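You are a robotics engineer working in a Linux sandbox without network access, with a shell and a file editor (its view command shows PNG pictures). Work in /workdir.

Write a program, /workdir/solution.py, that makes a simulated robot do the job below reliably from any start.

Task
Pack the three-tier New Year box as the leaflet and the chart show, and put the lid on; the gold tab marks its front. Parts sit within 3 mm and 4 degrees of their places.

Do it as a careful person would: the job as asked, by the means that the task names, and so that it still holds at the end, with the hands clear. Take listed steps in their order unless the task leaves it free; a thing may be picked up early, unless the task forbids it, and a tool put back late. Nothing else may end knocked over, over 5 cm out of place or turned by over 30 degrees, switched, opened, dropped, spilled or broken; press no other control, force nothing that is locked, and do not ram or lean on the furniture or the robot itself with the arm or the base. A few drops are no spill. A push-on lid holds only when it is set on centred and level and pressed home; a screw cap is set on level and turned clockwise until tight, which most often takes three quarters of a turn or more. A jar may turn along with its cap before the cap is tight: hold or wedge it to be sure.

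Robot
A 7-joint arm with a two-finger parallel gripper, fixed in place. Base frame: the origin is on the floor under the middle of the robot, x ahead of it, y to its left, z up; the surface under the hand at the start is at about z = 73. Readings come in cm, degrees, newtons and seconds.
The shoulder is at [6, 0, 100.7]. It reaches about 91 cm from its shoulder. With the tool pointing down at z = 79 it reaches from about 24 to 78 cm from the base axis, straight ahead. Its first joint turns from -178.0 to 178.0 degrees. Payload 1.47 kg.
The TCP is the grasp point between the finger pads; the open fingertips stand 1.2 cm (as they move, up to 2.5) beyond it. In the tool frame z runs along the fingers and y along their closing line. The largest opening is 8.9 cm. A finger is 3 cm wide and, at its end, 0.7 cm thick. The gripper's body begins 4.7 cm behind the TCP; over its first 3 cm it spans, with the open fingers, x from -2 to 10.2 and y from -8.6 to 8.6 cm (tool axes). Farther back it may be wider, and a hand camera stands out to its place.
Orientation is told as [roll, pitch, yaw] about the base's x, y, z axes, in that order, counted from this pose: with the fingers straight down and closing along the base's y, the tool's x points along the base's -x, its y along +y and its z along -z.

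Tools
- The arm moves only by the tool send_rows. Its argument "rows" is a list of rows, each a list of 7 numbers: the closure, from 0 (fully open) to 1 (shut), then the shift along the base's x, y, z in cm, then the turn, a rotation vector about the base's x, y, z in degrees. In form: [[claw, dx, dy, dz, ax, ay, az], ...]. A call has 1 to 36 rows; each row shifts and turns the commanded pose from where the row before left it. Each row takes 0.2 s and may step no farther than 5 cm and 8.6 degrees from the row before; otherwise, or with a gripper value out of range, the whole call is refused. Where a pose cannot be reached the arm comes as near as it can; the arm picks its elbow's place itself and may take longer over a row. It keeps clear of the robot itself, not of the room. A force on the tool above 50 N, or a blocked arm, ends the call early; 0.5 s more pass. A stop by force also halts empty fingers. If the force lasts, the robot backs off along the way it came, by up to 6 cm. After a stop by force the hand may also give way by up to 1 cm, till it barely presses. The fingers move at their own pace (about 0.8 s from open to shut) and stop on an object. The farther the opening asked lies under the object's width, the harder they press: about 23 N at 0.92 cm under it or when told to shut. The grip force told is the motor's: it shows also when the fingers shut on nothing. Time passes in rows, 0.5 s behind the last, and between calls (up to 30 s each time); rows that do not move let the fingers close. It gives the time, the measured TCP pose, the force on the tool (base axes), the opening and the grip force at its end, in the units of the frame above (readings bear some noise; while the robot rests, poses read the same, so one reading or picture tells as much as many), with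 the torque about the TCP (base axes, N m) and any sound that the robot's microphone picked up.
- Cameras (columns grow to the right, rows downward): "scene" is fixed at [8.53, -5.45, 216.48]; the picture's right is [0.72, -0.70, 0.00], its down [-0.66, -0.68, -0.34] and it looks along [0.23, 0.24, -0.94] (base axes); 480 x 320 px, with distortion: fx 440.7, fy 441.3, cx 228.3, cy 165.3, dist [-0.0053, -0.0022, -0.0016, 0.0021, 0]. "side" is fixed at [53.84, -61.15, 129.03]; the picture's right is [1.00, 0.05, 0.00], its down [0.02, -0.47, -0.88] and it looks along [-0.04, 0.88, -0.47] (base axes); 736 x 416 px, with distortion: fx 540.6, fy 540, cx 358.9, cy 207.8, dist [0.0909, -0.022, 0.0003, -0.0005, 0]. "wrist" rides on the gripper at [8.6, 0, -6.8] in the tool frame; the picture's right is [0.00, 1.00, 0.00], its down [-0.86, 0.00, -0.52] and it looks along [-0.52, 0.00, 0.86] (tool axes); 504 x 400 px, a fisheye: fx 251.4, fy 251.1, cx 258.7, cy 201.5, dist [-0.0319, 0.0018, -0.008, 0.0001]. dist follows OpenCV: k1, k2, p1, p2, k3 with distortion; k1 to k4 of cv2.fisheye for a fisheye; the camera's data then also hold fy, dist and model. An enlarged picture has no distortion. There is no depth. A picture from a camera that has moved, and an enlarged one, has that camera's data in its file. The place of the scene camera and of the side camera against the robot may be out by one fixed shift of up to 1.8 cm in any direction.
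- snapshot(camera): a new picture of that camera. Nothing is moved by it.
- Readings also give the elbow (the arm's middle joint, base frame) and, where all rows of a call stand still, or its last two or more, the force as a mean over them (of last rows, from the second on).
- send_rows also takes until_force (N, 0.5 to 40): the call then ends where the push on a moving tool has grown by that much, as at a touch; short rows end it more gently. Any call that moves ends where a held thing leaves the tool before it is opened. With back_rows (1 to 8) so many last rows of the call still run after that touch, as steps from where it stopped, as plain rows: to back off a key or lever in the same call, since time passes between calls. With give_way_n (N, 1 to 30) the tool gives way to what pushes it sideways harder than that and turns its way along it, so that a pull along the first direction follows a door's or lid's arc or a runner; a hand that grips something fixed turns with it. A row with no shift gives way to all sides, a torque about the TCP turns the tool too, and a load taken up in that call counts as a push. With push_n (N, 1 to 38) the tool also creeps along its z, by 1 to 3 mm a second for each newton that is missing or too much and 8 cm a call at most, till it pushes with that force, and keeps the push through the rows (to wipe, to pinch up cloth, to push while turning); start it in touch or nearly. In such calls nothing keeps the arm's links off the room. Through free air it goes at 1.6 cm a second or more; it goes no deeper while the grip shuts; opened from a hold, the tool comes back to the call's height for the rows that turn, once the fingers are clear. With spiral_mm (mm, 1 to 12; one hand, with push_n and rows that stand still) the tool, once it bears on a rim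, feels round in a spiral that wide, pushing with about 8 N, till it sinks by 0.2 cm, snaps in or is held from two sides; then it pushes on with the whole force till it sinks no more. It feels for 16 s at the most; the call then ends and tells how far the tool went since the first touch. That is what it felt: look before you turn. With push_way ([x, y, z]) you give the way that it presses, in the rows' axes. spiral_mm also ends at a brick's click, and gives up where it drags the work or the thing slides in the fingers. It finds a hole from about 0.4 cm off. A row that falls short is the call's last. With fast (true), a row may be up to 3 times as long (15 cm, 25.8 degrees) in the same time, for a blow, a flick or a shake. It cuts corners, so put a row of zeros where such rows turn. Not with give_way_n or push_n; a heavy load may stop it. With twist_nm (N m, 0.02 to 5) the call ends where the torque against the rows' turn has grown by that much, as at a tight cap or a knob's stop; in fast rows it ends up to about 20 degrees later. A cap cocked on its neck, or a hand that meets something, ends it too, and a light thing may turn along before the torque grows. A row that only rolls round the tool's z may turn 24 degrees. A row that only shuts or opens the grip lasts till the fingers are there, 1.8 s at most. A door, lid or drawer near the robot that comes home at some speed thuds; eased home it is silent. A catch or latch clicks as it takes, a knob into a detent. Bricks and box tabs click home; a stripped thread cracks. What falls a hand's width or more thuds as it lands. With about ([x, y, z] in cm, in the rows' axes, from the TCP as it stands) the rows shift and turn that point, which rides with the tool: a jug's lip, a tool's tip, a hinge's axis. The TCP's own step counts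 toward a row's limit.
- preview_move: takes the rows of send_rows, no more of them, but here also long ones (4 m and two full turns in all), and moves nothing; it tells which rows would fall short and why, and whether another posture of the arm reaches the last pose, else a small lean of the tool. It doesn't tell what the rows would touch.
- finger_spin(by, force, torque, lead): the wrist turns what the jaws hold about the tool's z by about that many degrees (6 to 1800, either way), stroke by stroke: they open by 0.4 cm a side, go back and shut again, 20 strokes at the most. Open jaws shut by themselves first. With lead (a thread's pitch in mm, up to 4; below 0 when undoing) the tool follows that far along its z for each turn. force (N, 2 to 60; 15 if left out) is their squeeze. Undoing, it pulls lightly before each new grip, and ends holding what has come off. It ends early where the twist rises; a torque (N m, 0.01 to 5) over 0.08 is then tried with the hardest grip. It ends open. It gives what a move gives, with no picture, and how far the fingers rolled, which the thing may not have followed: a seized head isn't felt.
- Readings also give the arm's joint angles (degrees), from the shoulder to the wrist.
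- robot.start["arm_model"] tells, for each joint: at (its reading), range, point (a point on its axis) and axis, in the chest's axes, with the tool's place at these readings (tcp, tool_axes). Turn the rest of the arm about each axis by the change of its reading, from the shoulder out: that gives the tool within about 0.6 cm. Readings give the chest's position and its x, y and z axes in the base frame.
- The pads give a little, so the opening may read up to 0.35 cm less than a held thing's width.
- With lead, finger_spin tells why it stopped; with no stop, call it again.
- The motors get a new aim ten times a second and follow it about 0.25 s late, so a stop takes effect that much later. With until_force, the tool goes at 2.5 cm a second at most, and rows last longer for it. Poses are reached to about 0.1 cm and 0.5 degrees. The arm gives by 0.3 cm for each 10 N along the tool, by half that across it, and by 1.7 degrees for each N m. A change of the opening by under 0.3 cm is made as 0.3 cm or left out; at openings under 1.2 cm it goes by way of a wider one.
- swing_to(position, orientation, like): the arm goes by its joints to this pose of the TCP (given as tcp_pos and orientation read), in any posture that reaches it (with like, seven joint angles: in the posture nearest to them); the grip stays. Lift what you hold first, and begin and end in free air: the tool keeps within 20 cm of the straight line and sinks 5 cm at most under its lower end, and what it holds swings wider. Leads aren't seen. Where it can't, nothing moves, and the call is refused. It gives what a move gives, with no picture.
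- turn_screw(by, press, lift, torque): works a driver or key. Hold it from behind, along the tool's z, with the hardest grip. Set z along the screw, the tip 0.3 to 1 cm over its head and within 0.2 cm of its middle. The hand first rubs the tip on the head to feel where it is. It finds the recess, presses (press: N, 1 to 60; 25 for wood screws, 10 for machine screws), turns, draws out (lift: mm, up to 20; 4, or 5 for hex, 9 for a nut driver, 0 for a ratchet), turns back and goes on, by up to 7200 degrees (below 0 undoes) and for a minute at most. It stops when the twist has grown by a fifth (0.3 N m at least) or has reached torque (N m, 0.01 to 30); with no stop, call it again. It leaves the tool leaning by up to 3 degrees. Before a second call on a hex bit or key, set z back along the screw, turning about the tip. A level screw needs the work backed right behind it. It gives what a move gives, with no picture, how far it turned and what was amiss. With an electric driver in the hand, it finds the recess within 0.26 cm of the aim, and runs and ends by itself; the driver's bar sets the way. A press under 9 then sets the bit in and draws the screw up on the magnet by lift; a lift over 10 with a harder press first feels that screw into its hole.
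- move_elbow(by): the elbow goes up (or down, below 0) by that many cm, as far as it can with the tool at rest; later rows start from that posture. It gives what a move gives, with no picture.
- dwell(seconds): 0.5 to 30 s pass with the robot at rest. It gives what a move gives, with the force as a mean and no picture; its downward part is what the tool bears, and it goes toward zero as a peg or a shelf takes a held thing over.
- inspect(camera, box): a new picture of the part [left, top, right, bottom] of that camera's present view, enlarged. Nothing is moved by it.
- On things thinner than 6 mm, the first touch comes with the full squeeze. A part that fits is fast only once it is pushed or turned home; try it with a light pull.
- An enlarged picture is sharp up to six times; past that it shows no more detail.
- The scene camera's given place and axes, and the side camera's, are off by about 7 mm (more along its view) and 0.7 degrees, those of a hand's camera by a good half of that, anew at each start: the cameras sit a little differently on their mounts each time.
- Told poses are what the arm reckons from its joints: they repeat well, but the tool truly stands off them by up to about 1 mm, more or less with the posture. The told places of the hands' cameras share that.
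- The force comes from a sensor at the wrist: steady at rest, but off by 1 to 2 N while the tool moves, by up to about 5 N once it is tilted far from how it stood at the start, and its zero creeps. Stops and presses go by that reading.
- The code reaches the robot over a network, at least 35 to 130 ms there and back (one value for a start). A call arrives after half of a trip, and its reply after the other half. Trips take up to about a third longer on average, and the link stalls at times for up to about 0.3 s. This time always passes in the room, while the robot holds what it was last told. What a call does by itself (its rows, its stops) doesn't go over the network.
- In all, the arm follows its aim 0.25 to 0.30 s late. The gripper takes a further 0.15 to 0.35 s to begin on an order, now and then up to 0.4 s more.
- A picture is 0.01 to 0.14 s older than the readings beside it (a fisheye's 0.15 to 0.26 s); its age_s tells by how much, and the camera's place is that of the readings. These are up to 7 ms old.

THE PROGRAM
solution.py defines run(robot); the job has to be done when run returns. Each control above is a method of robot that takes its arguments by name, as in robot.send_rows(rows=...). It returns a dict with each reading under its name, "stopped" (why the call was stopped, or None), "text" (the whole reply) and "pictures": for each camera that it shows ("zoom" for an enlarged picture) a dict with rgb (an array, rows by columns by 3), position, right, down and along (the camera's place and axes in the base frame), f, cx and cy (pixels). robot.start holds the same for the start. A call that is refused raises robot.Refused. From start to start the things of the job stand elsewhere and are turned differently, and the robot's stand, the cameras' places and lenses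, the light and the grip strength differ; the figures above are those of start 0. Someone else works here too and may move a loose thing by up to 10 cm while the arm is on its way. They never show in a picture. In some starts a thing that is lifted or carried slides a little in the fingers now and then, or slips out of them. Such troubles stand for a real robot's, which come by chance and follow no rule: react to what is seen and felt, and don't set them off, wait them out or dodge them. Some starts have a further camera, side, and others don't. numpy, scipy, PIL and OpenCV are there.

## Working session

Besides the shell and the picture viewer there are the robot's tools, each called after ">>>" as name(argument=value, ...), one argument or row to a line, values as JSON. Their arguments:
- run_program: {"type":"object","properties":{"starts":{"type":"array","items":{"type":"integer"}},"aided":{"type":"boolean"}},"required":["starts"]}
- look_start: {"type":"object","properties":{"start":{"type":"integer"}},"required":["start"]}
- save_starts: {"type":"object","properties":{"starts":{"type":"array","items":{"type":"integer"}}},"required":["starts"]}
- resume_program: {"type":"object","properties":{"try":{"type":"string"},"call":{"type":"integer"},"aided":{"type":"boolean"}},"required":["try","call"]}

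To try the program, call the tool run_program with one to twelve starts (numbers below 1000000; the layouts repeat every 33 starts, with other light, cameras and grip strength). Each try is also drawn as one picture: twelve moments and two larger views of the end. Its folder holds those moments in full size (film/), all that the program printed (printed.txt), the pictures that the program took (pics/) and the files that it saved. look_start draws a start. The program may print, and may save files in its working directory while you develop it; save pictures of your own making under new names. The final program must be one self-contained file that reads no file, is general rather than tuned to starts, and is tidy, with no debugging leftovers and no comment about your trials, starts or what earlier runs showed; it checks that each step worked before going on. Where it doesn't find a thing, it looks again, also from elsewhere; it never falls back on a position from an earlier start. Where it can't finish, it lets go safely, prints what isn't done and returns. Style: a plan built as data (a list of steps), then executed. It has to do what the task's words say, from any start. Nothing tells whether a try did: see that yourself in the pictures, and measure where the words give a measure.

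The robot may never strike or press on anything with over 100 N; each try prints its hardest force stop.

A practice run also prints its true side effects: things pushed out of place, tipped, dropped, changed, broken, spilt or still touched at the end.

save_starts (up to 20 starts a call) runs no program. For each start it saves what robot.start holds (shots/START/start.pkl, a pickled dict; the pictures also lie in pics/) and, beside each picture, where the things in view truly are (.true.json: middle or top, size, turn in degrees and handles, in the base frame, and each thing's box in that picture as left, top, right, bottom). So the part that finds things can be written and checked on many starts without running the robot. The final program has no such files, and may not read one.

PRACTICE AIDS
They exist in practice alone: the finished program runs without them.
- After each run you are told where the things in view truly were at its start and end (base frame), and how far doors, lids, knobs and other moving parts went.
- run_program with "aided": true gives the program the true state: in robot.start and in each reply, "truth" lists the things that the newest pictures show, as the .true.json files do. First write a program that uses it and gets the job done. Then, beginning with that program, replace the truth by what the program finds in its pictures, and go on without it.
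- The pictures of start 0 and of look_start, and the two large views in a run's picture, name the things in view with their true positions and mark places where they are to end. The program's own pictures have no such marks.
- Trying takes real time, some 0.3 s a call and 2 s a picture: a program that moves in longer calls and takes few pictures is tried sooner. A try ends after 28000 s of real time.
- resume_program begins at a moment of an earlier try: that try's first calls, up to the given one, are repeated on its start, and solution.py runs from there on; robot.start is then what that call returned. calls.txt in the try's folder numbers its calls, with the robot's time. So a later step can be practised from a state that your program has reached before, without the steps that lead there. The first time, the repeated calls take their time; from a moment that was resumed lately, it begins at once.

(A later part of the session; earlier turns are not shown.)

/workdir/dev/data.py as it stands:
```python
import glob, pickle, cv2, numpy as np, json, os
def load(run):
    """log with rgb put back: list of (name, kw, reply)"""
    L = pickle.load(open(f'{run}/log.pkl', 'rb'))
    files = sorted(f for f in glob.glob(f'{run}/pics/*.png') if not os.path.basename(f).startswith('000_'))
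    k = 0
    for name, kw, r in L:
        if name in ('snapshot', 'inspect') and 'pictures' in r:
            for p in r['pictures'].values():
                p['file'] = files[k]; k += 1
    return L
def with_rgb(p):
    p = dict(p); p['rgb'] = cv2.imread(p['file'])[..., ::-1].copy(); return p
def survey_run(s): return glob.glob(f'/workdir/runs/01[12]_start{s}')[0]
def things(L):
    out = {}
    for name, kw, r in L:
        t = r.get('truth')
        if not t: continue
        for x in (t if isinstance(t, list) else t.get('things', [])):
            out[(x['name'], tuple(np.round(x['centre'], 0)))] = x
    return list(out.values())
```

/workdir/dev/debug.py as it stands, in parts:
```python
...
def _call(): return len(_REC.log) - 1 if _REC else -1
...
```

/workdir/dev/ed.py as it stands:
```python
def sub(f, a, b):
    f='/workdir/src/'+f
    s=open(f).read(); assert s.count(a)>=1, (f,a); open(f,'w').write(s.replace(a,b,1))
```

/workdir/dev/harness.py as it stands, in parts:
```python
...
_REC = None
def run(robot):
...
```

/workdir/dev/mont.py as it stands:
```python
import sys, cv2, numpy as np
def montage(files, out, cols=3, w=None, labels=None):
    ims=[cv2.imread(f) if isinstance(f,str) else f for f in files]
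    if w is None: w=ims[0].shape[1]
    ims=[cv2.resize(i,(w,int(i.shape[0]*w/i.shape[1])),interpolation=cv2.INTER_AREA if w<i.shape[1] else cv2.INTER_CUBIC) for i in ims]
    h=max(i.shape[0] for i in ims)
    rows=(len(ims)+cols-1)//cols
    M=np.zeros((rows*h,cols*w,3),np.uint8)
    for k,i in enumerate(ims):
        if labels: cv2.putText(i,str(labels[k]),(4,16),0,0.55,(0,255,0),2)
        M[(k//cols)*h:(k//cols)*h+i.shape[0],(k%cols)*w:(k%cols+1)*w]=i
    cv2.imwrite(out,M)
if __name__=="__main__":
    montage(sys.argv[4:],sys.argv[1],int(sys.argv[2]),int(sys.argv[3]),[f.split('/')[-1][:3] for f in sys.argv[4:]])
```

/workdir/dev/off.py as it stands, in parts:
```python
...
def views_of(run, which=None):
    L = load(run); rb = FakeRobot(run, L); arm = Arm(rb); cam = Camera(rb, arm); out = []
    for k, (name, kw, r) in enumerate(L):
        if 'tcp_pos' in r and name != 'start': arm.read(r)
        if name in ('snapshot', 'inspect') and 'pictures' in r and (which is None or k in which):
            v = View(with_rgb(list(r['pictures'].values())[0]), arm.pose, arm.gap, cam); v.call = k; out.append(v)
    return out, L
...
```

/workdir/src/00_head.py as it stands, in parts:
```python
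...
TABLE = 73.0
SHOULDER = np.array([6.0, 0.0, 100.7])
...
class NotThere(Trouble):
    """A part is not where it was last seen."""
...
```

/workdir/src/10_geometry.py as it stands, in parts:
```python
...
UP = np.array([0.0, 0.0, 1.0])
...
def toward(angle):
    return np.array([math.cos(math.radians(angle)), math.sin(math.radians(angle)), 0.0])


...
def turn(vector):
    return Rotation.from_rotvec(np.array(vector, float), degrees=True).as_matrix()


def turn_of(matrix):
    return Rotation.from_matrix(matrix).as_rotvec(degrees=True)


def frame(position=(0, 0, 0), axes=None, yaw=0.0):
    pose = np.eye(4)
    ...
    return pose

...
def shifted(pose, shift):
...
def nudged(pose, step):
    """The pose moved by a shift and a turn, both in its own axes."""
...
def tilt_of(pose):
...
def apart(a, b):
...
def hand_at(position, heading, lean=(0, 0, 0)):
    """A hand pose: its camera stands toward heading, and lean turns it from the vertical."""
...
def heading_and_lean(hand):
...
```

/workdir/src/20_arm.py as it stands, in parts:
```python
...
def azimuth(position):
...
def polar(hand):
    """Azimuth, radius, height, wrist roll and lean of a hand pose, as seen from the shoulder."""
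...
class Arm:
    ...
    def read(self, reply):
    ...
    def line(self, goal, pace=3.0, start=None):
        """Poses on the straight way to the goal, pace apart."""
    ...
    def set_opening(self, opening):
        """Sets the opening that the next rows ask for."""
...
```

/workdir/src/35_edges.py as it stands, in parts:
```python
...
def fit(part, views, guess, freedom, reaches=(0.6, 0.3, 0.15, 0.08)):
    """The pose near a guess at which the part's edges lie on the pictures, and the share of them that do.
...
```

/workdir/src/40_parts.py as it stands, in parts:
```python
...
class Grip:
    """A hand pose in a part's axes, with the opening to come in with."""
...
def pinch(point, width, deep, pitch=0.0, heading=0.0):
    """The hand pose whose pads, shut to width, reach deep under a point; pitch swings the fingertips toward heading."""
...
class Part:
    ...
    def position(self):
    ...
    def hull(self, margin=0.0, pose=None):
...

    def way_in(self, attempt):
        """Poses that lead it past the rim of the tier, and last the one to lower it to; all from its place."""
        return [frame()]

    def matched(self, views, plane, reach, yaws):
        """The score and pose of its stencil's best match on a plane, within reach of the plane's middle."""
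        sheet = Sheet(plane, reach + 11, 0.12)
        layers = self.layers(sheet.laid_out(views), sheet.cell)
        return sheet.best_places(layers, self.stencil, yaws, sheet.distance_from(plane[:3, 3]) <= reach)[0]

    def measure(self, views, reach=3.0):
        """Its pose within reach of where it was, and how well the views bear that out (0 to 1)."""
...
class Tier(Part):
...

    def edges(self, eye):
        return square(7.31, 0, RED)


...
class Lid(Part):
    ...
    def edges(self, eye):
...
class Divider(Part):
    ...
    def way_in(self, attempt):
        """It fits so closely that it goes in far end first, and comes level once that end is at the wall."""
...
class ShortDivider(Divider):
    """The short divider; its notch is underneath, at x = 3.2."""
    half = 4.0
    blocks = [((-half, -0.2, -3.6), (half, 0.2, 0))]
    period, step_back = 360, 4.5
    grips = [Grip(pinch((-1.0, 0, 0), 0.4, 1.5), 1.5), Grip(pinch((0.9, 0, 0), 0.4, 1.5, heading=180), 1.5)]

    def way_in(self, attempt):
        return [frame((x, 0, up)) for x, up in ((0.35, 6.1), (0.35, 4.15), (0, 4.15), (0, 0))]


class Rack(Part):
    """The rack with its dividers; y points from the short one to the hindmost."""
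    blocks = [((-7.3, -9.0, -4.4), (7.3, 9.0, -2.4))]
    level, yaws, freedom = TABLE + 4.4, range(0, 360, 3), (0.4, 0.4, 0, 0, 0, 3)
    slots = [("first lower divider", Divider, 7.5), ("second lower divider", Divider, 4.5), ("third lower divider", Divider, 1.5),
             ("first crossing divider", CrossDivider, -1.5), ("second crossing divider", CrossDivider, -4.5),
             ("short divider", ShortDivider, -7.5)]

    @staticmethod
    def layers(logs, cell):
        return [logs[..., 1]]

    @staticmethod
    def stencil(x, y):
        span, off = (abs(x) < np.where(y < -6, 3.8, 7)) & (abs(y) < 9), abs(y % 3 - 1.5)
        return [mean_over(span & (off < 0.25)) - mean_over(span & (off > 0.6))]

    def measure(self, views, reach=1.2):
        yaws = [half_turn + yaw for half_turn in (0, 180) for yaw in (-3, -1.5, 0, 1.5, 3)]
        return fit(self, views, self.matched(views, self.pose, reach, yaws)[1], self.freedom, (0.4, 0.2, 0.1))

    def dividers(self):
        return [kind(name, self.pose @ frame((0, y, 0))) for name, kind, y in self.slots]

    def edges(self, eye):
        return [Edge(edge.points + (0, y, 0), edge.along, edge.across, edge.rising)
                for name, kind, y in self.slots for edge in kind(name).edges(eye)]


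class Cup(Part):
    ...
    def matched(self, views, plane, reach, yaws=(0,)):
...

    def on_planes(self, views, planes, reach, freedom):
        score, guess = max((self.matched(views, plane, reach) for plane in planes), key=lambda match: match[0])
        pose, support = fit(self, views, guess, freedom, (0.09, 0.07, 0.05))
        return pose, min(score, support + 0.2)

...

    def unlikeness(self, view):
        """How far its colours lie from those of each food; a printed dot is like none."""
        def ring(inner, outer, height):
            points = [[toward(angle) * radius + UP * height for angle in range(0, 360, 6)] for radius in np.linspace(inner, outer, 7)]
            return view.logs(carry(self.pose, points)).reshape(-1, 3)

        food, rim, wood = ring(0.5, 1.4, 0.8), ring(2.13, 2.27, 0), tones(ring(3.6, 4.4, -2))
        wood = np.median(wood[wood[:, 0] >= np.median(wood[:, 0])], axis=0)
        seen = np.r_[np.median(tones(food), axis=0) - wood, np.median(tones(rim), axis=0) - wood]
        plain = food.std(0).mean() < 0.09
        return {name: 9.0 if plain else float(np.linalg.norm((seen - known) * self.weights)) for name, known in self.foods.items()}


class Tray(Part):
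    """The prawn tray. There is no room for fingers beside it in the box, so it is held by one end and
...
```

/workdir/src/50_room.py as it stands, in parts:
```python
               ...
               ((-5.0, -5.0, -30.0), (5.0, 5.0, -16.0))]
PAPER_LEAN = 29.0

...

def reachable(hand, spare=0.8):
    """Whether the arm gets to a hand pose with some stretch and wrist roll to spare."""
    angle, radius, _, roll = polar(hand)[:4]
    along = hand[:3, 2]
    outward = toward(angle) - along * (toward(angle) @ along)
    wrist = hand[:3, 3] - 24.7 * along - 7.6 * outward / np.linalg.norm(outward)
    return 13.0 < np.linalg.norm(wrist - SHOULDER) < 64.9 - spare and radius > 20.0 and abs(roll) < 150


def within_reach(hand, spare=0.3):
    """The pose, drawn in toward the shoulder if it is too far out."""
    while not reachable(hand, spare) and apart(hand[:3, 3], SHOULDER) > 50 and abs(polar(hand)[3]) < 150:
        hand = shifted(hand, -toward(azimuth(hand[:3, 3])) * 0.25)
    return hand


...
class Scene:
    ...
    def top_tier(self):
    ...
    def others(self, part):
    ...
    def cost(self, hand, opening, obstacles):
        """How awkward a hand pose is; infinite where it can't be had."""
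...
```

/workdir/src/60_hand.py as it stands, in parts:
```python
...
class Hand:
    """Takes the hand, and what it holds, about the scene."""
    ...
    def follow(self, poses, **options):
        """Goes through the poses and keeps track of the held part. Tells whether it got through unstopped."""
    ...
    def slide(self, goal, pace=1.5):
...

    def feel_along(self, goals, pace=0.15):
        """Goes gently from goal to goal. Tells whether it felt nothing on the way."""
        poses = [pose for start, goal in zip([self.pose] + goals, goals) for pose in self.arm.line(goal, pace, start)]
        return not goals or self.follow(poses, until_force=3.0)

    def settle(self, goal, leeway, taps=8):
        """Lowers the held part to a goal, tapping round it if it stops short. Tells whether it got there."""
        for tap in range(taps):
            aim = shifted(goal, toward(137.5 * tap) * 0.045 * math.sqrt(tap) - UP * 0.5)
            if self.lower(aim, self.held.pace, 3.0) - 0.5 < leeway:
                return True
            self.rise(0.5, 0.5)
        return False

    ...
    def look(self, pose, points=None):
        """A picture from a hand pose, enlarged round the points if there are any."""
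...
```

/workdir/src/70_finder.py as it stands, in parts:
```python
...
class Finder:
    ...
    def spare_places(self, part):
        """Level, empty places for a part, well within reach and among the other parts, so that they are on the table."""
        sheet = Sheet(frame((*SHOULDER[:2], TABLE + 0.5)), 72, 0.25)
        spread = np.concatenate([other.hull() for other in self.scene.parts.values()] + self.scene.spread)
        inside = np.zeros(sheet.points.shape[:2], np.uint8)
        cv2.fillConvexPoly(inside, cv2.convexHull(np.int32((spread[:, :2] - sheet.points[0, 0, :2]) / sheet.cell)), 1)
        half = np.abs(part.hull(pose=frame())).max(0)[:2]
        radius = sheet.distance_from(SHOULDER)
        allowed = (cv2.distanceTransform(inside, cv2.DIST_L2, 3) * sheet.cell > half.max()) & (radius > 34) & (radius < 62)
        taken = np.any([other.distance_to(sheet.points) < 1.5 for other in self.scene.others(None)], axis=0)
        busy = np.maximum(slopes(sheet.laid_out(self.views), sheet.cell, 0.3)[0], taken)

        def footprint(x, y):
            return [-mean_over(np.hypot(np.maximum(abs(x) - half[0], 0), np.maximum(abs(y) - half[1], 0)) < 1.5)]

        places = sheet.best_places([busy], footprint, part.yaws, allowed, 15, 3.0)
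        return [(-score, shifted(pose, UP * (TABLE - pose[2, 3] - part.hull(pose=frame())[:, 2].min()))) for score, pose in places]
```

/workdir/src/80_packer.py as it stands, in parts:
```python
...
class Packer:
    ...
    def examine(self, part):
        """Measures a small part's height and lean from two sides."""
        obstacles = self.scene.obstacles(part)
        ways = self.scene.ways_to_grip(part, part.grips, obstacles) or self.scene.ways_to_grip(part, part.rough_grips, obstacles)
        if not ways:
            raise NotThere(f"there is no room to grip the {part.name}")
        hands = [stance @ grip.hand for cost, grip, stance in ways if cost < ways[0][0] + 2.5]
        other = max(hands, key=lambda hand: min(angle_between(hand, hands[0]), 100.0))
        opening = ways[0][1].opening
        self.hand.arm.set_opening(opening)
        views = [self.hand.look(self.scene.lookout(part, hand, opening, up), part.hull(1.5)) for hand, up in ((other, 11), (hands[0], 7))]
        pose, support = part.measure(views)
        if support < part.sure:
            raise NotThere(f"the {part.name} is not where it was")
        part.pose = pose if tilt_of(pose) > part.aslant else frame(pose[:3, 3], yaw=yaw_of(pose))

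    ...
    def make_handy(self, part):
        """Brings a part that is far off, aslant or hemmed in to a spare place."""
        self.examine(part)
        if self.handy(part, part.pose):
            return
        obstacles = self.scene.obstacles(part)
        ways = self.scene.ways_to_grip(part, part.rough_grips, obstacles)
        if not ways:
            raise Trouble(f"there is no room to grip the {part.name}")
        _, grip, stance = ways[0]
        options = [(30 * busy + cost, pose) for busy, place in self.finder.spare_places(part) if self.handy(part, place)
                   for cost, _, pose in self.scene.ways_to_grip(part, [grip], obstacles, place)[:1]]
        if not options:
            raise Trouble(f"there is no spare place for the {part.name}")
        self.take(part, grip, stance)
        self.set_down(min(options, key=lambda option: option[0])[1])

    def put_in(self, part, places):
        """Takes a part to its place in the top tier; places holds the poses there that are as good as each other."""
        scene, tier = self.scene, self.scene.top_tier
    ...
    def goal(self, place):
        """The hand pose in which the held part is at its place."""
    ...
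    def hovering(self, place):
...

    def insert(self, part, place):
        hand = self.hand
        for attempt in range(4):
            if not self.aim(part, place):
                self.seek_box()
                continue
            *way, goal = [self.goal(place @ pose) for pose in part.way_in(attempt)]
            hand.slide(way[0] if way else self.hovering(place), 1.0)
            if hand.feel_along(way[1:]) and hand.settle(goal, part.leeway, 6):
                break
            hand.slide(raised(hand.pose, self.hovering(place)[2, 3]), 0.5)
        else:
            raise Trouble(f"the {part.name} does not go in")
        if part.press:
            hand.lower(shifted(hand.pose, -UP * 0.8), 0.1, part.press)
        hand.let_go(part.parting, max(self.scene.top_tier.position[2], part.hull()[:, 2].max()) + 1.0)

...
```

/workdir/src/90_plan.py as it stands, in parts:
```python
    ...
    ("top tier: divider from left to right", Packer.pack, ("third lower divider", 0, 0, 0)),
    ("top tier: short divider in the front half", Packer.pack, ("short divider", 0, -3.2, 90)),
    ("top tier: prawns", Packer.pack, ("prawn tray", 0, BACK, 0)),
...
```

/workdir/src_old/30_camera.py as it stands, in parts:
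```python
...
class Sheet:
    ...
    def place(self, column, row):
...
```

```bash
cd /workdir/dev && cat > t31.py <<'E'
"""tray: multi-start check on all examine calls"""
from off import *
from multiprocessing import Pool
def work(run):
    V,L=views_of(run); byc={v.call:v for v in V}; out=[]; rng=np.random.default_rng(0)
    for k,(n,kw,r) in enumerate(L):
        if 'camera_error' in r: V[0].camera.error=r['camera_error']
        for d in r.get('dbg',[]):
            if d[0]=='measure' and d[1]=='Tray' and d[2]:
                calls=sorted(c for c in byc if c<=k)[-2:]; views=[byc[c] for c in calls]
                t=Tray(d[2],d[3]); p,s=t.measure(views); best=(p,s)
                if s<0.93:
                    for i in range(14):
                        g=nudged(p,rng.normal(size=6)*(0.3,0.3,0.4,8,4,3))
                        c=fit(t,views,fit(t,views,g,(0.5,0.5,0.5,10,6,4),(0.5,0.3))[0],t.freedom,(0.25,0.15,0.1))
                        if c[1]>best[1]: best=c
                e=np.linalg.inv(best[0])@p
                out.append((run[-12:],k,s,best[1],tilt_of(best[0]),e[:3,3].round(2),turn_of(e[:3,:3]).round(1)))
    return out
if __name__=='__main__':
    R=sum(Pool(2).map(work,sorted(glob.glob('/workdir/runs/016_*')+glob.glob('/workdir/runs/017_*'))),[])
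    for r in R:
        if r[2]<0.93: print(r[0],r[1],'sup %.2f best %.2f tilt %.0f'%r[2:5],r[5],r[6])
    print(len(R))
E
time python3 t31.py
```

```text
/016_start10 438 sup 0.93 best 0.93 tilt 1 [-0.01 -0.    0.01] [-0.1 -0.7 -0. ]
/016_start17 437 sup 0.91 best 0.91 tilt 3 [-0.  0.  0.] [ 0.  0. -0.]
/016_start22 416 sup 0.86 best 0.87 tilt 3 [ 0.  0. -0.] [0.  0.2 0. ]
/016_start22 428 sup 0.84 best 0.84 tilt 0 [0. 0. 0.] [ 0.  0. -0.]
/016_start22 439 sup 0.68 best 0.70 tilt 4 [ 0.   -0.   -0.01] [ 0.1  0.5 -0. ]
/016_start22 451 sup 0.84 best 0.84 tilt 1 [0. 0. 0.] [0. 0. 0.]
/016_start22 462 sup 0.88 best 0.89 tilt 3 [-0. -0.  0.] [ 0.1 -0.1 -0. ]
s/016_start8 433 sup 0.85 best 0.86 tilt 1 [-0.02 -0.    0.01] [-0.2 -2.1 -0.1]
s/016_start8 445 sup 0.84 best 0.85 tilt 4 [-0.   -0.    0.02] [0.1 0.4 0. ]
/017_start36 252 sup 0.77 best 0.77 tilt 14 [0. 0. 0.] [0. 0. 0.]
/017_start39 579 sup 0.82 best 0.82 tilt 4 [ 0.  0. -0.] [ 0. -0.  0.]
/017_start42 549 sup 0.91 best 0.91 tilt 0 [ 0.02  0.   -0.  ] [-0.1  0.6  0. ]
/017_start44 557 sup 0.90 best 0.91 tilt 3 [-0.01  0.   -0.  ] [ 0.1 -0.5 -0. ]
/017_start45 429 sup 0.74 best 0.75 tilt 11 [ 0.  0. -0.] [0.1 0.2 0.1]
/017_start45 435 sup 0.77 best 0.81 tilt 8 [ 0.06 -0.03 -0.16] [-0.9  4.3 -1. ]
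/017_start45 441 sup 0.74 best 0.75 tilt 5 [ 0.01 -0.19 -0.22] [-15.5   1.5  -0.3]
/017_start45 452 sup 0.80 best 0.80 tilt 8 [ 0.  0. -0.] [-0. -0.  0.]
30
real	0m40.696s
user	1m12.998s
sys	0m2.928s
```

```bash
cd /workdir/dev && python3 - <<'E'
from data import *
L=load('/workdir/runs/017_start45')
am=L[0][2]['arm_model']
print(am if not isinstance(am,dict) else {k:(v if k!='joints' else [(j['range'],j['point'],j['axis'],j['at']) for j in v]) for k,v in am.items()})
import numpy as np
J=np.array([r['joint angles'] for run in glob.glob('/workdir/runs/017*') for n,kw,r in load(run) if 'joint angles' in r])
print(J.min(0),J.max(0))
E
```

```text
{'at': [97.47, -31.72, -67.08, 120.38, -30.03, 75.21, -137.63], 'range': [[-175.0, 175.0], [-116.0, 118.0], [-175.0, 175.0], [-3.0, 181.0], [-175.0, 175.0], [-95.0, 178.0], [-175.0, 175.0]], 'point': [[6.0, 0.0, 0.0], [6.0, 0.0, 0.0], [8.0, -15.27, 24.92], [12.57, -12.92, 26.0], [40.97, 7.62, 23.81], [40.97, 7.62, 23.81], [46.61, 12.74, 14.12]], 'axis': [[0.0, 0.0, 1.0], [-0.9915, -0.1299, 0.0], [0.0683, -0.5213, 0.8506], [-0.4879, 0.7262, 0.4843], [0.7162, 0.6502, -0.2535], [-0.6721, 0.7404, 0.0002], [0.0012, 0.0014, -1.0]], 'slides': [False, False, False, False, False, False, False], 'tcp': [46.63, 12.76, -0.86], 'tool_axes': [[-1.0, 0.0024, -0.0012], [0.0024, 1.0, 0.0014], [0.0012, 0.0014, -1.0]]}
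[-149.5  -52.  -102.2   35.1 -130.8  -14.2 -157.8] [117.2  77.2 101.3 175.9 119.8 100.2 158.5]
```

```bash
cd /workdir/dev && python3 - <<'E'
from ed import sub
import re
def cut(f,a,b,new=''):
    f='/workdir/src/'+f; s=open(f).read(); i=s.index(a); j=s.index(b,i); open(f,'w').write(s[:i]+new+s[j:])
cut('40_parts.py','    def way_in(self, attempt):\n        """Poses that lead','    def matched(')
cut('40_parts.py','    def way_in(self, attempt):\n        """It fits','    def edges(','''    def tipped(self, x, up, pitch):
        """Its pose, from its place, when shifted and tipped about its lower corner at the +x end."""
        corner = np.array([self.half, 0, -3.6])
        return frame(corner + (x, 0, up), turn((0, pitch, 0))) @ frame(-corner)

''')
cut('40_parts.py','    grips = [Grip(pinch((-1.0, 0, 0)','class Rack','''    grips = [Grip(pinch((-0.9, 0, 0), 0.4, 1.5), 1.5), Grip(pinch((1.0, 0, 0), 0.4, 1.5, heading=180), 1.5)]


''')
sub('40_parts.py','its notch is underneath, at x = 3.2.','its notch is underneath, at x = -3.2.')
sub('40_parts.py','self.pose @ frame((0, y, 0)))','self.pose @ frame((0, y, 0), yaw=180))')
sub('90_plan.py','("short divider", 0, -3.2, 90)','("short divider", 0, -3.2, -90)')
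cut('80_packer.py','            *way, goal =','            hand.slide(raised','''            led_in = self.lead_in(part, place) if isinstance(part, Divider) else hand.follow(hand.arm.line(self.hovering(place), 1.0))
            if led_in and hand.settle(self.goal(place), part.leeway, 6):
                break
''')
sub('80_packer.py','''    def insert(self''','''    def lead_in(self, divider, place):
        """A divider fits so closely that one end goes in first and feels for the wall. Tells whether it got past the rim."""
        hand = self.hand

        def tipped(x, up=4.15, pitch=7):
            return self.goal(place @ divider.tipped(x, up, pitch))

        hand.slide(tipped(-0.35, 6.1), 1.0)
        if not hand.feel(tipped(-0.35), 0.2) or hand.feel(tipped(0.45), 0.04):
            return False
        hand.in_hand = hand.in_hand @ frame((self.ahead(hand.pose, tipped(0.0), place), 0, 0))
        return hand.feel(tipped(0.04, pitch=0), 0.15)

    def ahead(self, hand, other, place):
        """How far one hand pose lies behind another, along the x axis of a place."""
        return (other[:3, 3] - hand[:3, 3]) @ (self.scene.top_tier.pose @ place)[:3, 0]

    def insert(self''')
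cut('60_hand.py','    def feel_along','    def settle','''    def feel(self, goal, pace):
        """Goes gently to a goal. Tells whether it felt nothing on the way."""
        return self.follow(self.arm.line(goal, pace), until_force=2.5)

''')
# roll limit, tilt cost
sub('50_room.py','radius > 20.0 and abs(roll) < 150','radius > 20.0 and abs(roll) + tilt_of(hand) / 2 < 166')
sub('50_room.py','''    while not reachable(hand, spare) and apart(hand[:3, 3], SHOULDER) > 50 and abs(polar(hand)[3]) < 150:''','''    while stretch(hand) > STRETCH - spare:''')
cut('50_room.py','def reachable','def within_reach','''def stretch(hand):
    """How far the wrist is from the shoulder at a hand pose."""
    along, outward = hand[:3, 2], toward(azimuth(hand[:3, 3]))
    outward = outward - along * (outward @ along)
    return np.linalg.norm(hand[:3, 3] - 24.7 * along - 7.6 * outward / np.linalg.norm(outward) - SHOULDER)


def reachable(hand):
    """Whether the arm gets to a hand pose that points downward, with some stretch and wrist roll to spare."""
    _, radius, _, roll = polar(hand)[:4]
    return hand[2, 2] < -0.45 and 13.0 < stretch(hand) < STRETCH - 0.8 and radius > 20.0 and abs(roll) + tilt_of(hand) / 2 < 166


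''')
sub('50_room.py','PAPER_LEAN = 29.0','STRETCH = 64.9\nPAPER_LEAN = 29.0')
sub('50_room.py','''    while stretch(hand) > STRETCH - spare:''','''    while stretch(hand) > STRETCH - spare and apart(hand[:3, 3], SHOULDER) > 30:''')
# cups: level bonus, oblique examine
cut('40_parts.py','    def on_planes(','    def unlikeness','''    def on_planes(self, views, planes, reach):
        """The best match on some planes, with a level one favoured."""
        score, guess = max((self.matched(views, plane, reach) for plane in planes), key=lambda match: match[0] + 0.03 * (tilt_of(match[1]) < 1))
        tilt = 15 if tilt_of(guess) > 1 and len(views) > 1 else 0
        pose, support = fit(self, views, guess, (0.5, 0.5, 0.6 if len(views) > 1 else 0.2, tilt, tilt, 0), (0.09, 0.07, 0.05))
        return pose, min(score, support + 0.2)

    def measure(self, views, reach=2.2):
        """A cup stands on the table, on the board or aslant on the board's edge."""
        leans = [(2.65, (0, 0, 0)), (3.65, (0, 0, 0))]
        leans += [(3.25, toward(360 * k / count) * tilt) for tilt, count in ((14, 8), (24, 12)) for k in range(count)]
        return self.on_planes(views, [frame((*self.position[:2], TABLE + height), turn(lean)) for height, lean in leans], reach)

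    def refine(self, view):
        return self.on_planes([view], [self.pose], 1.4)

''')
cut('80_packer.py','        hands = [stance @ grip.hand for','        part.pose = pose if','''        _, grip, stance = ways[0]
        heading = heading_and_lean(stance @ grip.hand)[0]
        sides = [within_reach(hand_at(part.position + UP * up, heading + yaw), 0.9) for up in (12, 17, 22) for yaw in (90, -90)]
        side = min(sides, key=lambda hand: self.scene.cost(hand, grip.opening, obstacles) + 0.3 * hand[2, 3])
        self.hand.arm.set_opening(grip.opening)
        views = [self.hand.look(hand, part.hull(1.5)) for hand in (side, within_reach(shifted(stance @ grip.hand, UP * 7)))]
        pose, support = part.measure(views)
        if support < 0.8 * part.sure:
            raise NotThere(f"the {part.name} is not where it was")
''')
sub('70_finder.py','for other in self.scene.parts.values()] + self.scene.spread','for other in self.scene.others(None)] + self.scene.spread')
E
cd /workdir; sed -i 's/_RATE = .*/_RATE = {"Cup": 0.45, "Divider": 0.45, "Tier": 0.0, "Lid": 1.0, "Tray": 1.0}/' dev/inject.py
cat >> dev/debug.py <<'E'
_feel0 = Hand.feel
def _feel(self, goal, pace):
    r = _feel0(self, goal, pace); d = np.linalg.inv(goal) @ self.pose
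    if not r or pace < 0.1: print(f"   [{_call()}] feel {pace}: {'free' if r else 'STOP'} {d[:3,3]} {turn_of(d[:3,:3])} F {_REC.log[-1][2]['contact_force']}")
    return r
Hand.feel = _feel
E
sed -i 's/print("\\n" \* 2500)/print("\\n" * 2500)/' dev/harness.py; dev/build.sh dev/debug.py dev/collect.py dev/inject.py && sed -n '/def lead_in/,/def verify/p' src/80_packer.py
```

```text
    def lead_in(self, divider, place):
        """A divider fits so closely that one end goes in first and feels for the wall. Tells whether it got past the rim."""
        hand = self.hand

        def tipped(x, up=4.15, pitch=7):
            return self.goal(place @ divider.tipped(x, up, pitch))

        hand.slide(tipped(-0.35, 6.1), 1.0)
        if not hand.feel(tipped(-0.35), 0.2) or hand.feel(tipped(0.45), 0.04):
            return False
        hand.in_hand = hand.in_hand @ frame((self.ahead(hand.pose, tipped(0.0), place), 0, 0))
        return hand.feel(tipped(0.04, pitch=0), 0.15)

    def ahead(self, hand, other, place):
        """How far one hand pose lies behind another, along the x axis of a place."""
        return (other[:3, 3] - hand[:3, 3]) @ (self.scene.top_tier.pose @ place)[:3, 0]

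    def insert(self, part, place):
        hand = self.hand
        for attempt in range(4):
            if not self.aim(part, place):
                self.seek_box()
                continue
            led_in = self.lead_in(part, place) if isinstance(part, Divider) else hand.follow(hand.arm.line(self.hovering(place), 1.0))
            if led_in and hand.settle(self.goal(place), part.leeway, 6):
                break
            hand.slide(raised(hand.pose, self.hovering(place)[2, 3]), 0.5)
        else:
            raise Trouble(f"the {part.name} does not go in")
        if part.press:
            hand.lower(shifted(hand.pose, -UP * 0.8), 0.1, part.press)
        hand.let_go(part.parting, max(self.scene.top_tier.position[2], part.hull()[:, 2].max()) + 1.0)

    def verify(self, part, place):
```

>>> run_program(
  starts=[37,41,47,50,53,55,35,43],
  aided=true,
)

```text
start 37: the program crashed; ended at 614 s after 361 calls; force stops 0; side effects: none; picture: runs/018_start37/film.png
truly, at the start (base frame, cm): footed bottom tier middle [55.0, 5.7, 76.5], turned -88.0 degrees; lacquer tier middle [40.9, 25.7, 75.9], turned -5.0 degrees; lacquer tier middle [62.7, 25.5, 75.9], turned -11.0 degrees; lacquer lid middle [62.9, 48.9, 74.6], turned -84.0 degrees; long divider middle [49.9, 43.4, 75.6], turned -88.0 degrees; long divider middle [46.9, 43.3, 75.6], turned -88.0 degrees; long divider middle [43.9, 43.2, 75.6], turned -88.0 degrees; long divider middle [40.9, 43.1, 75.6], turned -88.0 degrees; long divider middle [37.9, 43.0, 75.6], turned -88.0 degrees; short divider middle [34.9, 43.1, 75.6], turned -88.0 degrees; taro cup middle [63.1, -33.9, 75.8], turned -42.0 degrees; carrot cup middle [38.9, 0.0, 74.8], turned -22.0 degrees;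 lotus root cup middle [51.2, -16.0, 75.8], turned 82.0 degrees; kelp roll cup middle [35.3, -34.4, 74.8], turned -100.0 degrees; black bean cup middle [51.1, -7.7, 75.8], turned -6.0 degrees; chestnut cup middle [69.7, 4.6, 74.8], turned 109.0 degrees
truly, at the end (base frame, cm): footed bottom tier middle [55.0, 5.7, 76.5], turned -88.0 degrees; lacquer tier middle [40.9, 25.7, 75.9], turned -5.0 degrees; lacquer tier middle [62.7, 25.5, 75.9], turned -11.0 degrees; lacquer lid middle [62.9, 48.9, 74.6], turned -84.0 degrees; long divider middle [51.1, 22.7, 73.2], turned -95.0 degrees; long divider middle [46.9, 43.3, 75.6], turned -88.0 degrees; long divider middle [43.9, 43.2, 75.6], turned -88.0 degrees; long divider middle [46.1, 29.7, 77.6], turned -162.0 degrees; long divider middle [37.9, 43.0, 75.6], turned -88.0 degrees; short divider middle [34.9, 43.1, 75.6], turned -88.0 degrees; taro cup middle [61.8, -22.3, 75.8], turned -20.0 degrees; carrot cup middle [55.9, 3.8, 76.9], turned -12.0 degrees; lotus root cup middle [51.6, 7.4, 77.4], turned -12.0 degrees; kelp roll cup middle [51.8, 1.9, 76.9], turned -8.0 degrees; black bean cup middle [51.1, -7.7, 75.8], turned -6.0 degrees; chestnut cup middle [69.7, 4.6, 74.8], turned 109.0 degrees

































































































































































































































































































































































































































































































































































































































































































































































































































































































































































































































































































































































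

















































































































Traceback (most recent call last):
  File "solution.py", line 1635, in run
    try: _run(rec)
         ~~~~^^^^^
  File "solution.py", line 1492, in run
    packer.free_hand()
    ~~~~~~~~~~~~~~~~^^
  File "solution.py", line 1288, in free_hand
    hand.let_go(hand.arm.gap + 0.6, self.scene.height() + 1.0)
    ~~~~~~~~~~~^^^^^^^^^^^^^^^^^^^^^^^^^^^^^^^^^^^^^^^^^^^^^^^
  File "solution.py", line 1099, in let_go
    self.rise(max(1.0, height - self.body(self.pose)[:, 2].min()))
    ~~~~~~~~~^^^^^^^^^^^^^^^^^^^^^^^^^^^^^^^^^^^^^^^^^^^^^^^^^^^^^
  File "solution.py", line 1015, in rise
    self.slide(within_reach(shifted(self.pose, UP * by)), pace)
    ~~~~~~~~~~^^^^^^^^^^^^^^^^^^^^^^^^^^^^^^^^^^^^^^^^^^^^^^^^^
  File "solution.py", line 1012, in slide
    self.go(self.arm.line(goal, pace))
    ~~~~~~~^^^^^^^^^^^^^^^^^^^^^^^^^^^
  File "solution.py", line 1604, in _go
    return _go0(self, poses)
  File "solution.py", line 1009, in go
    raise Trouble("the arm fell short of its goal")
<run_path>.Trouble: the arm fell short of its goal

start 41: the program crashed; ended at 1557 s after 773 calls; force stops 0; side effects: none; picture: runs/018_start41/film.png
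truly, at the start (base frame, cm): footed bottom tier middle [46.4, 32.2, 76.5], turned -49.0 degrees; lacquer tier middle [20.4, 36.9, 75.9], turned -49.0 degrees; lacquer tier middle [34.7, 48.7, 75.9], turned -130.0 degrees; lacquer lid middle [23.4, 67.1, 74.6], turned 37.0 degrees; long divider middle [13.1, 58.9, 75.6], turned -45.0 degrees; long divider middle [11.0, 56.8, 75.6], turned -45.0 degrees; long divider middle [8.8, 54.7, 75.6], turned -45.0 degrees; long divider middle [6.7, 52.6, 75.6], turned -45.0 degrees; long divider middle [4.6, 50.5, 75.6], turned -45.0 degrees; short divider middle [2.3, 48.5, 75.6], turned -45.0 degrees; taro cup middle [89.3, 5.0, 74.8], turned -91.0 degrees; carrot cup middle [72.1, 14.5, 75.8], turned -45.0 degrees; lotus root cup middle [29.8, 26.8, 74.8], turned 133.0 degrees; kelp roll cup middle [51.5, -2.2, 74.8], turned -178.0 degrees; black bean cup middle [51.0, 10.7, 75.8], turned 31.0 degrees; chestnut cup middle [67.4, 5.6, 75.8], turned -107.0 degrees
truly, at the end (base frame, cm): footed bottom tier middle [46.4, 32.1, 76.5], turned -49.0 degrees; lacquer tier middle [46.6, 32.4, 82.3], turned -49.0 degrees; lacquer tier middle [46.6, 32.3, 87.5], turned -139.0 degrees; lacquer lid middle [40.6, 36.7, 92.0], turned 42.0 degrees; long divider middle [46.7, 32.5, 76.9], turned 131.0 degrees; long divider middle [46.7, 32.4, 82.1], turned 131.0 degrees; long divider middle [30.9, 43.6, 74.8], turned -146.0 degrees; long divider middle [46.6, 26.6, 89.0], turned -111.0 degrees; long divider middle [35.3, 29.8, 74.1], turned 131.0 degrees; short divider middle [44.3, 30.4, 87.6], turned 41.0 degrees; taro cup middle [47.1, 37.7, 76.9], turned -5.0 degrees; carrot cup middle [57.0, 27.2, 75.6], turned 144.0 degrees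; lotus root cup middle [31.7, 28.8, 75.3], turned 129.0 degrees; kelp roll cup middle [46.4, 27.1, 76.9], turned 177.0 degrees; black bean cup middle [47.0, 37.7, 82.1], turned 101.0 degrees; chestnut cup middle [52.0, 32.0, 82.1], turned -111.0 degrees



















































































































































































































































































































































































































































































































































































































































































































































































































































































































































































































































































































































































































































































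Traceback (most recent call last):
  File "solution.py", line 1635, in run
    try: _run(rec)
         ~~~~^^^^^
  File "solution.py", line 1492, in run
    packer.free_hand()
    ~~~~~~~~~~~~~~~~^^
  File "solution.py", line 1288, in free_hand
    hand.let_go(hand.arm.gap + 0.6, self.scene.height() + 1.0)
    ~~~~~~~~~~~^^^^^^^^^^^^^^^^^^^^^^^^^^^^^^^^^^^^^^^^^^^^^^^
  File "solution.py", line 1099, in let_go
    self.rise(max(1.0, height - self.body(self.pose)[:, 2].min()))
    ~~~~~~~~~^^^^^^^^^^^^^^^^^^^^^^^^^^^^^^^^^^^^^^^^^^^^^^^^^^^^^
  File "solution.py", line 1015, in rise
    self.slide(within_reach(shifted(self.pose, UP * by)), pace)
    ~~~~~~~~~~^^^^^^^^^^^^^^^^^^^^^^^^^^^^^^^^^^^^^^^^^^^^^^^^^
  File "solution.py", line 1012, in slide
    self.go(self.arm.line(goal, pace))
    ~~~~~~~^^^^^^^^^^^^^^^^^^^^^^^^^^^
  File "solution.py", line 1604, in _go
    return _go0(self, poses)
  File "solution.py", line 1009, in go
    raise Trouble("the arm fell short of its goal")
<run_path>.Trouble: the arm fell short of its goal

start 47: the program ran to its end; ended at 1804 s after 1126 calls; force stops 0; side effects: none; picture: runs/018_start47/film.png
truly, at the start (base frame, cm): footed bottom tier middle [51.7, -4.3, 76.5], turned -92.0 degrees; lacquer tier middle [35.1, 17.1, 75.9], turned -91.0 degrees; lacquer tier middle [56.0, 18.3, 75.9], turned -76.0 degrees; lacquer lid middle [57.7, 41.2, 74.6], turned 167.0 degrees; long divider middle [44.3, 37.9, 75.6], turned -87.0 degrees; long divider middle [41.3, 37.8, 75.6], turned -87.0 degrees; long divider middle [38.3, 37.6, 75.6], turned -87.0 degrees; long divider middle [35.3, 37.4, 75.6], turned -87.0 degrees; long divider middle [32.3, 37.3, 75.6], turned -87.0 degrees; short divider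 middle [29.3, 37.3, 75.6], turned -87.0 degrees; taro cup middle [50.3, -28.8, 75.8], turned 14.0 degrees; carrot cup middle [68.1, -18.3, 74.8], turned -72.0 degrees; lotus root cup middle [35.5, -21.1, 75.8], turned 99.0 degrees; kelp roll cup middle [66.0, -45.0, 74.8], turned 51.0 degrees; black bean cup middle [33.1, -5.1, 74.8], turned -59.0 degrees; chestnut cup middle [28.5, -16.0, 74.8], turned 164.0 degrees
truly, at the end (base frame, cm): footed bottom tier middle [50.1, -3.7, 76.5], turned -86.0 degrees; lacquer tier middle [47.7, -2.9, 82.9], turned -76.0 degrees; lacquer tier middle [56.8, 17.9, 75.9], turned -71.0 degrees; lacquer lid middle [57.7, 41.2, 74.6], turned 167.0 degrees; long divider middle [46.6, 29.0, 73.2], turned -171.0 degrees; long divider middle [41.3, 37.8, 75.6], turned -87.0 degrees; long divider middle [38.3, 37.6, 75.6], turned -87.0 degrees; long divider middle [50.5, -3.7, 76.9], turned -176.0 degrees; long divider middle [32.3, 37.3, 75.6], turned -87.0 degrees; short divider middle [29.3, 37.3, 75.6], turned -87.0 degrees; taro cup middle [54.1, 0.3, 76.9], turned 93.0 degrees; carrot cup middle [55.7, -6.2, 76.9], turned -59.0 degrees; lotus root cup middle [51.5, -7.8, 77.2], turned -5.0 degrees; kelp roll cup middle [44.4, -35.2, 75.8], turned 34.0 degrees; black bean cup middle [33.1, -5.1, 74.8], turned -59.0 degrees; chestnut cup middle [28.5, -16.0, 74.8], turned 164.0 degrees

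start 50: the program ran to its end; ended at 1929 s after 1045 calls; force stops 0; side effects: none; picture: runs/018_start50/film.png
truly, at the start (base frame, cm): footed bottom tier middle [59.3, 5.3, 76.5], turned -89.0 degrees; lacquer tier middle [46.9, 26.0, 75.9], turned 168.0 degrees; lacquer tier middle [65.8, 26.0, 75.9], turned -90.0 degrees; lacquer lid middle [68.3, 43.6, 74.6], turned -180.0 degrees; long divider middle [55.0, 48.8, 75.6], turned -82.0 degrees; long divider middle [52.0, 48.4, 75.6], turned -82.0 degrees; long divider middle [49.0, 48.0, 75.6], turned -82.0 degrees; long divider middle [46.0, 47.6, 75.6], turned -82.0 degrees; long divider middle [43.1, 47.2, 75.6], turned -82.0 degrees; short divider middle [40.1, 47.0, 75.6], turned -82.0 degrees; taro cup middle [48.7, -8.2, 75.8], turned 110.0 degrees; carrot cup middle [59.8, -35.2, 75.8], turned -27.0 degrees; lotus root cup middle [40.0, -9.3, 74.8], turned 156.0 degrees; kelp roll cup middle [76.7, -17.3, 74.8], turned -151.0 degrees; black bean cup middle [59.9, -28.0, 75.8], turned 86.0 degrees; chestnut cup middle [41.8, 5.3, 74.8], turned -48.0 degrees
truly, at the end (base frame, cm): footed bottom tier middle [59.3, 5.3, 76.5], turned -89.0 degrees; lacquer tier middle [59.9, 5.3, 87.7], turned -179.0 degrees; lacquer tier middle [59.8, 5.4, 82.3], turned -89.0 degrees; lacquer lid middle [59.8, 5.2, 91.6], turned -180.0 degrees; long divider middle [59.7, 5.3, 76.9], turned -89.0 degrees; long divider middle [52.2, 46.2, 75.6], turned -82.0 degrees; long divider middle [59.9, 5.4, 87.5], turned -89.0 degrees; long divider middle [59.7, 5.3, 76.9], turned -179.0 degrees; long divider middle [60.0, 6.5, 82.2], turned -177.0 degrees; short divider middle [47.8,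 27.9, 74.8], turned -43.0 degrees; taro cup middle [49.4, -8.1, 75.8], turned 110.0 degrees; carrot cup middle [58.8, -34.7, 75.8], turned -20.0 degrees; lotus root cup middle [56.1, 9.0, 76.9], turned -144.0 degrees; kelp roll cup middle [56.1, 1.6, 76.9], turned -91.0 degrees; black bean cup middle [60.4, -28.0, 75.8], turned 94.0 degrees; chestnut cup middle [43.3, 5.2, 74.8], turned -45.0 degrees

start 53: the program ran to its end; ended at 1100 s after 573 calls; force stops 0; side effects: none; picture: runs/018_start53/film.png
truly, at the start (base frame, cm): footed bottom tier middle [49.8, -10.9, 76.5], turned -88.0 degrees; lacquer tier middle [35.7, 9.6, 75.9], turned -81.0 degrees; lacquer tier middle [57.1, 9.7, 75.9], turned -80.0 degrees; lacquer lid middle [60.7, 36.3, 74.6], turned -177.0 degrees; long divider middle [47.9, 28.1, 75.6], turned -90.0 degrees; long divider middle [44.9, 28.1, 75.6], turned -90.0 degrees; long divider middle [41.9, 28.1, 75.6], turned -90.0 degrees; long divider middle [38.9, 28.1, 75.6], turned -90.0 degrees; long divider middle [35.9, 28.1, 75.6], turned -90.0 degrees; short divider middle [32.9, 28.3, 75.6], turned -90.0 degrees; taro cup middle [42.1, -24.8, 75.8], turned 160.0 degrees; carrot cup middle [66.7, -60.7, 74.8], turned -1.0 degrees; lotus root cup middle [30.9, -11.8, 74.8], turned -56.0 degrees; kelp roll cup middle [29.7, -37.4, 74.8], turned 108.0 degrees; black bean cup middle [51.6, -49.5, 75.8], turned 69.0 degrees; chestnut cup middle [54.6, -41.0, 75.8], turned 169.0 degrees
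truly, at the end (base frame, cm): footed bottom tier middle [49.8, -11.0, 76.5], turned -88.0 degrees; lacquer tier middle [50.2, -11.0, 82.3], turned -88.0 degrees; lacquer tier middle [50.2, -11.1, 87.5], turned -88.0 degrees; lacquer lid middle [50.3, -11.1, 91.4], turned -178.0 degrees; long divider middle [50.2, -10.9, 76.9], turned 92.0 degrees; long divider middle [46.8, 17.6, 73.2], turned -151.0 degrees; long divider middle [45.1, 17.0, 73.6], turned -169.0 degrees; long divider middle [47.5, -11.2, 85.8], turned -112.0 degrees; long divider middle [50.3, -11.0, 82.1], turned -178.0 degrees; short divider middle [32.9, 28.3, 75.6], turned -90.0 degrees; taro cup middle [42.1, -24.8, 75.8], turned 163.0 degrees; carrot cup middle [54.1, -14.7, 76.9], turned -3.0 degrees; lotus root cup middle [46.4, -7.4, 76.9], turned -69.0 degrees; kelp roll cup middle [46.6, -14.9, 76.9], turned 125.0 degrees; black bean cup middle [53.9, -7.2, 82.1], turned 71.0 degrees; chestnut cup middle [54.1, -14.6, 82.1], turned 171.0 degrees

start 55: the program ran to its end; ended at 3991 s after 2423 calls; force stops 0; side effects: feast kelp roll broken; picture: runs/018_start55/film.png
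truly, at the start (base frame, cm): footed bottom tier middle [39.2, 33.6, 76.5], turned -46.0 degrees; lacquer tier middle [18.6, 41.2, 75.9], turned -45.0 degrees; lacquer tier middle [33.4, 55.8, 75.9], turned -44.0 degrees; lacquer lid middle [17.6, 69.1, 74.6], turned -34.0 degrees; long divider middle [11.4, 57.8, 75.6], turned -48.0 degrees; long divider middle [9.1, 55.8, 75.6], turned -48.0 degrees; long divider middle [6.9, 53.8, 75.6], turned -48.0 degrees; long divider middle [4.7, 51.8, 75.6], turned -48.0 degrees; long divider middle [2.4, 49.8, 75.6], turned -48.0 degrees; short divider middle [0.1, 47.9, 75.6], turned -48.0 degrees; taro cup middle [72.5, 26.6, 74.8], turned 21.0 degrees; carrot cup middle [59.4, 40.0, 74.8], turned -123.0 degrees; lotus root cup middle [70.4, -8.7, 74.8], turned 50.0 degrees; kelp roll cup middle [78.6, 15.1, 75.5], turned -100.0 degrees; black bean cup middle [27.9, 24.1, 74.8], turned 29.0 degrees; chestnut cup middle [78.3, -1.2, 74.8], turned -118.0 degrees
truly, at the end (base frame, cm): footed bottom tier middle [39.2, 33.6, 76.5], turned -46.0 degrees; lacquer tier middle [39.5, 33.8, 82.3], turned -46.0 degrees; lacquer tier middle [40.0, 34.2, 87.9], turned -48.0 degrees; lacquer lid middle [25.5, 47.4, 74.8], turned -50.0 degrees; long divider middle [39.6, 33.9, 76.9], turned -46.0 degrees; long divider middle [10.3, 55.7, 76.6], turned -44.0 degrees; long divider middle [6.9, 53.7, 75.6], turned -48.0 degrees; long divider middle [30.8, 40.9, 73.2], turned -140.0 degrees; long divider middle [40.0, 33.2, 82.1], turned -136.0 degrees; short divider middle [37.4, 32.2, 87.6], turned 46.0 degrees; taro cup middle [55.0, 21.5, 75.8], turned 45.0 degrees; carrot cup middle [44.9, 33.8, 76.9], turned -125.0 degrees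; lotus root cup middle [40.1, 29.8, 76.9], turned 137.0 degrees; kelp roll cup middle [598.2, 511.3, -6000.0], turned -150.0 degrees; black bean cup middle [39.6, 39.2, 82.1], turned -60.0 degrees; chestnut cup middle [67.0, 11.2, 75.8], turned -113.0 degrees

start 35: the program ran to its end; ended at 962 s after 521 calls; force stops 0; side effects: none; picture: runs/018_start35/film.png
truly, at the start (base frame, cm): footed bottom tier middle [44.4, 39.6, 76.5], turned -45.0 degrees; lacquer tier middle [22.1, 44.8, 75.9], turned -45.0 degrees; lacquer tier middle [38.0, 59.9, 75.9], turned -44.0 degrees; lacquer lid middle [22.4, 73.7, 74.6], turned -39.0 degrees; long divider middle [14.2, 62.9, 75.6], turned -48.0 degrees; long divider middle [11.9, 60.9, 75.6], turned -48.0 degrees; long divider middle [9.7, 58.9, 75.6], turned -48.0 degrees; long divider middle [7.4, 56.9, 75.6], turned -48.0 degrees; long divider middle [5.2, 54.9, 75.6], turned -48.0 degrees; short divider middle [2.8, 53.1, 75.6], turned -48.0 degrees; taro cup middle [84.3, 24.0, 74.8], turned -25.0 degrees; carrot cup middle [62.8, 45.4, 74.8], turned 20.0 degrees; lotus root cup middle [69.6, 26.3, 75.8], turned 138.0 degrees; kelp roll cup middle [62.0, 21.3, 75.8], turned -179.0 degrees; black bean cup middle [37.9, 23.8, 74.8], turned -123.0 degrees; chestnut cup middle [45.7, 12.2, 74.8], turned -163.0 degrees
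truly, at the end (base frame, cm): footed bottom tier middle [44.4, 39.6, 76.5], turned -45.0 degrees; lacquer tier middle [44.7, 40.0, 82.3], turned -45.0 degrees; lacquer tier middle [42.4, 42.2, 88.1], turned -48.0 degrees; lacquer lid middle [22.5, 73.7, 74.6], turned -39.0 degrees; long divider middle [44.6, 39.9, 76.9], turned -45.0 degrees; long divider middle [42.7, 38.5, 89.1], turned 42.0 degrees; long divider middle [9.0, 58.6, 75.6], turned -49.0 degrees; long divider middle [16.1, 60.4, 75.5], turned -140.0 degrees; long divider middle [4.6, 54.5, 75.6], turned -49.0 degrees; short divider middle [2.2, 52.7, 75.6], turned -49.0 degrees; taro cup middle [44.7, 45.3, 76.9], turned 51.0 degrees; carrot cup middle [50.1, 39.8, 76.9], turned -25.0 degrees; lotus root cup middle [39.5, 39.9, 76.9], turned -147.0 degrees; kelp roll cup middle [44.8, 34.7, 76.9], turned 167.0 degrees; black bean cup middle [44.7, 45.3, 82.1], turned -49.0 degrees; chestnut cup middle [50.0, 40.0, 82.1], turned -177.0 degrees

start 43: the program ran to its end; ended at 1073 s after 567 calls; force stops 0; side effects: none; picture: runs/018_start43/film.png
truly, at the start (base frame, cm): footed bottom tier middle [42.0, 37.8, 76.5], turned -44.0 degrees; lacquer tier middle [21.0, 47.5, 75.9], turned -46.0 degrees; lacquer tier middle [36.8, 59.8, 75.9], turned -53.0 degrees; lacquer lid middle [23.2, 74.8, 74.6], turned -51.0 degrees; long divider middle [12.7, 64.0, 75.6], turned -42.0 degrees; long divider middle [10.7, 61.8, 75.6], turned -42.0 degrees; long divider middle [8.7, 59.6, 75.6], turned -42.0 degrees; long divider middle [6.6, 57.3, 75.6], turned -42.0 degrees; long divider middle [4.6, 55.1, 75.6], turned -42.0 degrees; short divider middle [2.4, 53.0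, 75.6], turned -42.0 degrees; taro cup middle [60.4, 43.5, 74.8], turned 123.0 degrees; carrot cup middle [36.8, 21.1, 74.8], turned -89.0 degrees; lotus root cup middle [49.7, 51.8, 74.8], turned -167.0 degrees; kelp roll cup middle [83.9, 5.5, 74.8], turned -16.0 degrees; black bean cup middle [69.3, -2.7, 75.3], turned 2.0 degrees; chestnut cup middle [51.4, 4.4, 74.8], turned -178.0 degrees
truly, at the end (base frame, cm): footed bottom tier middle [42.0, 37.8, 76.5], turned -44.0 degrees; lacquer tier middle [42.2, 38.1, 82.3], turned -45.0 degrees; lacquer tier middle [42.1, 38.1, 87.5], turned -45.0 degrees; lacquer lid middle [42.2, 38.1, 91.4], turned -45.0 degrees; long divider middle [42.2, 38.1, 76.9], turned -44.0 degrees; long divider middle [42.3, 38.0, 82.1], turned -45.0 degrees; long divider middle [22.3, 53.6, 74.1], turned -38.0 degrees; long divider middle [42.2, 38.1, 76.9], turned -134.0 degrees; long divider middle [4.7, 55.3, 75.6], turned -43.0 degrees; short divider middle [39.9, 35.7, 87.3], turned 45.0 degrees; taro cup middle [42.2, 43.4, 76.9], turned 168.0 degrees; carrot cup middle [47.7, 38.1, 76.9], turned -119.0 degrees; kelp roll cup middle [42.5, 32.9, 76.9], turned -16.0 degrees; black bean cup middle [62.1, 10.4, 75.8], turned -74.0 degrees; chestnut cup middle [47.5, 38.0, 82.1], turned -177.0 degrees; green bean cup middle [37.0, 38.2, 82.1], turned 170.0 degrees
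```

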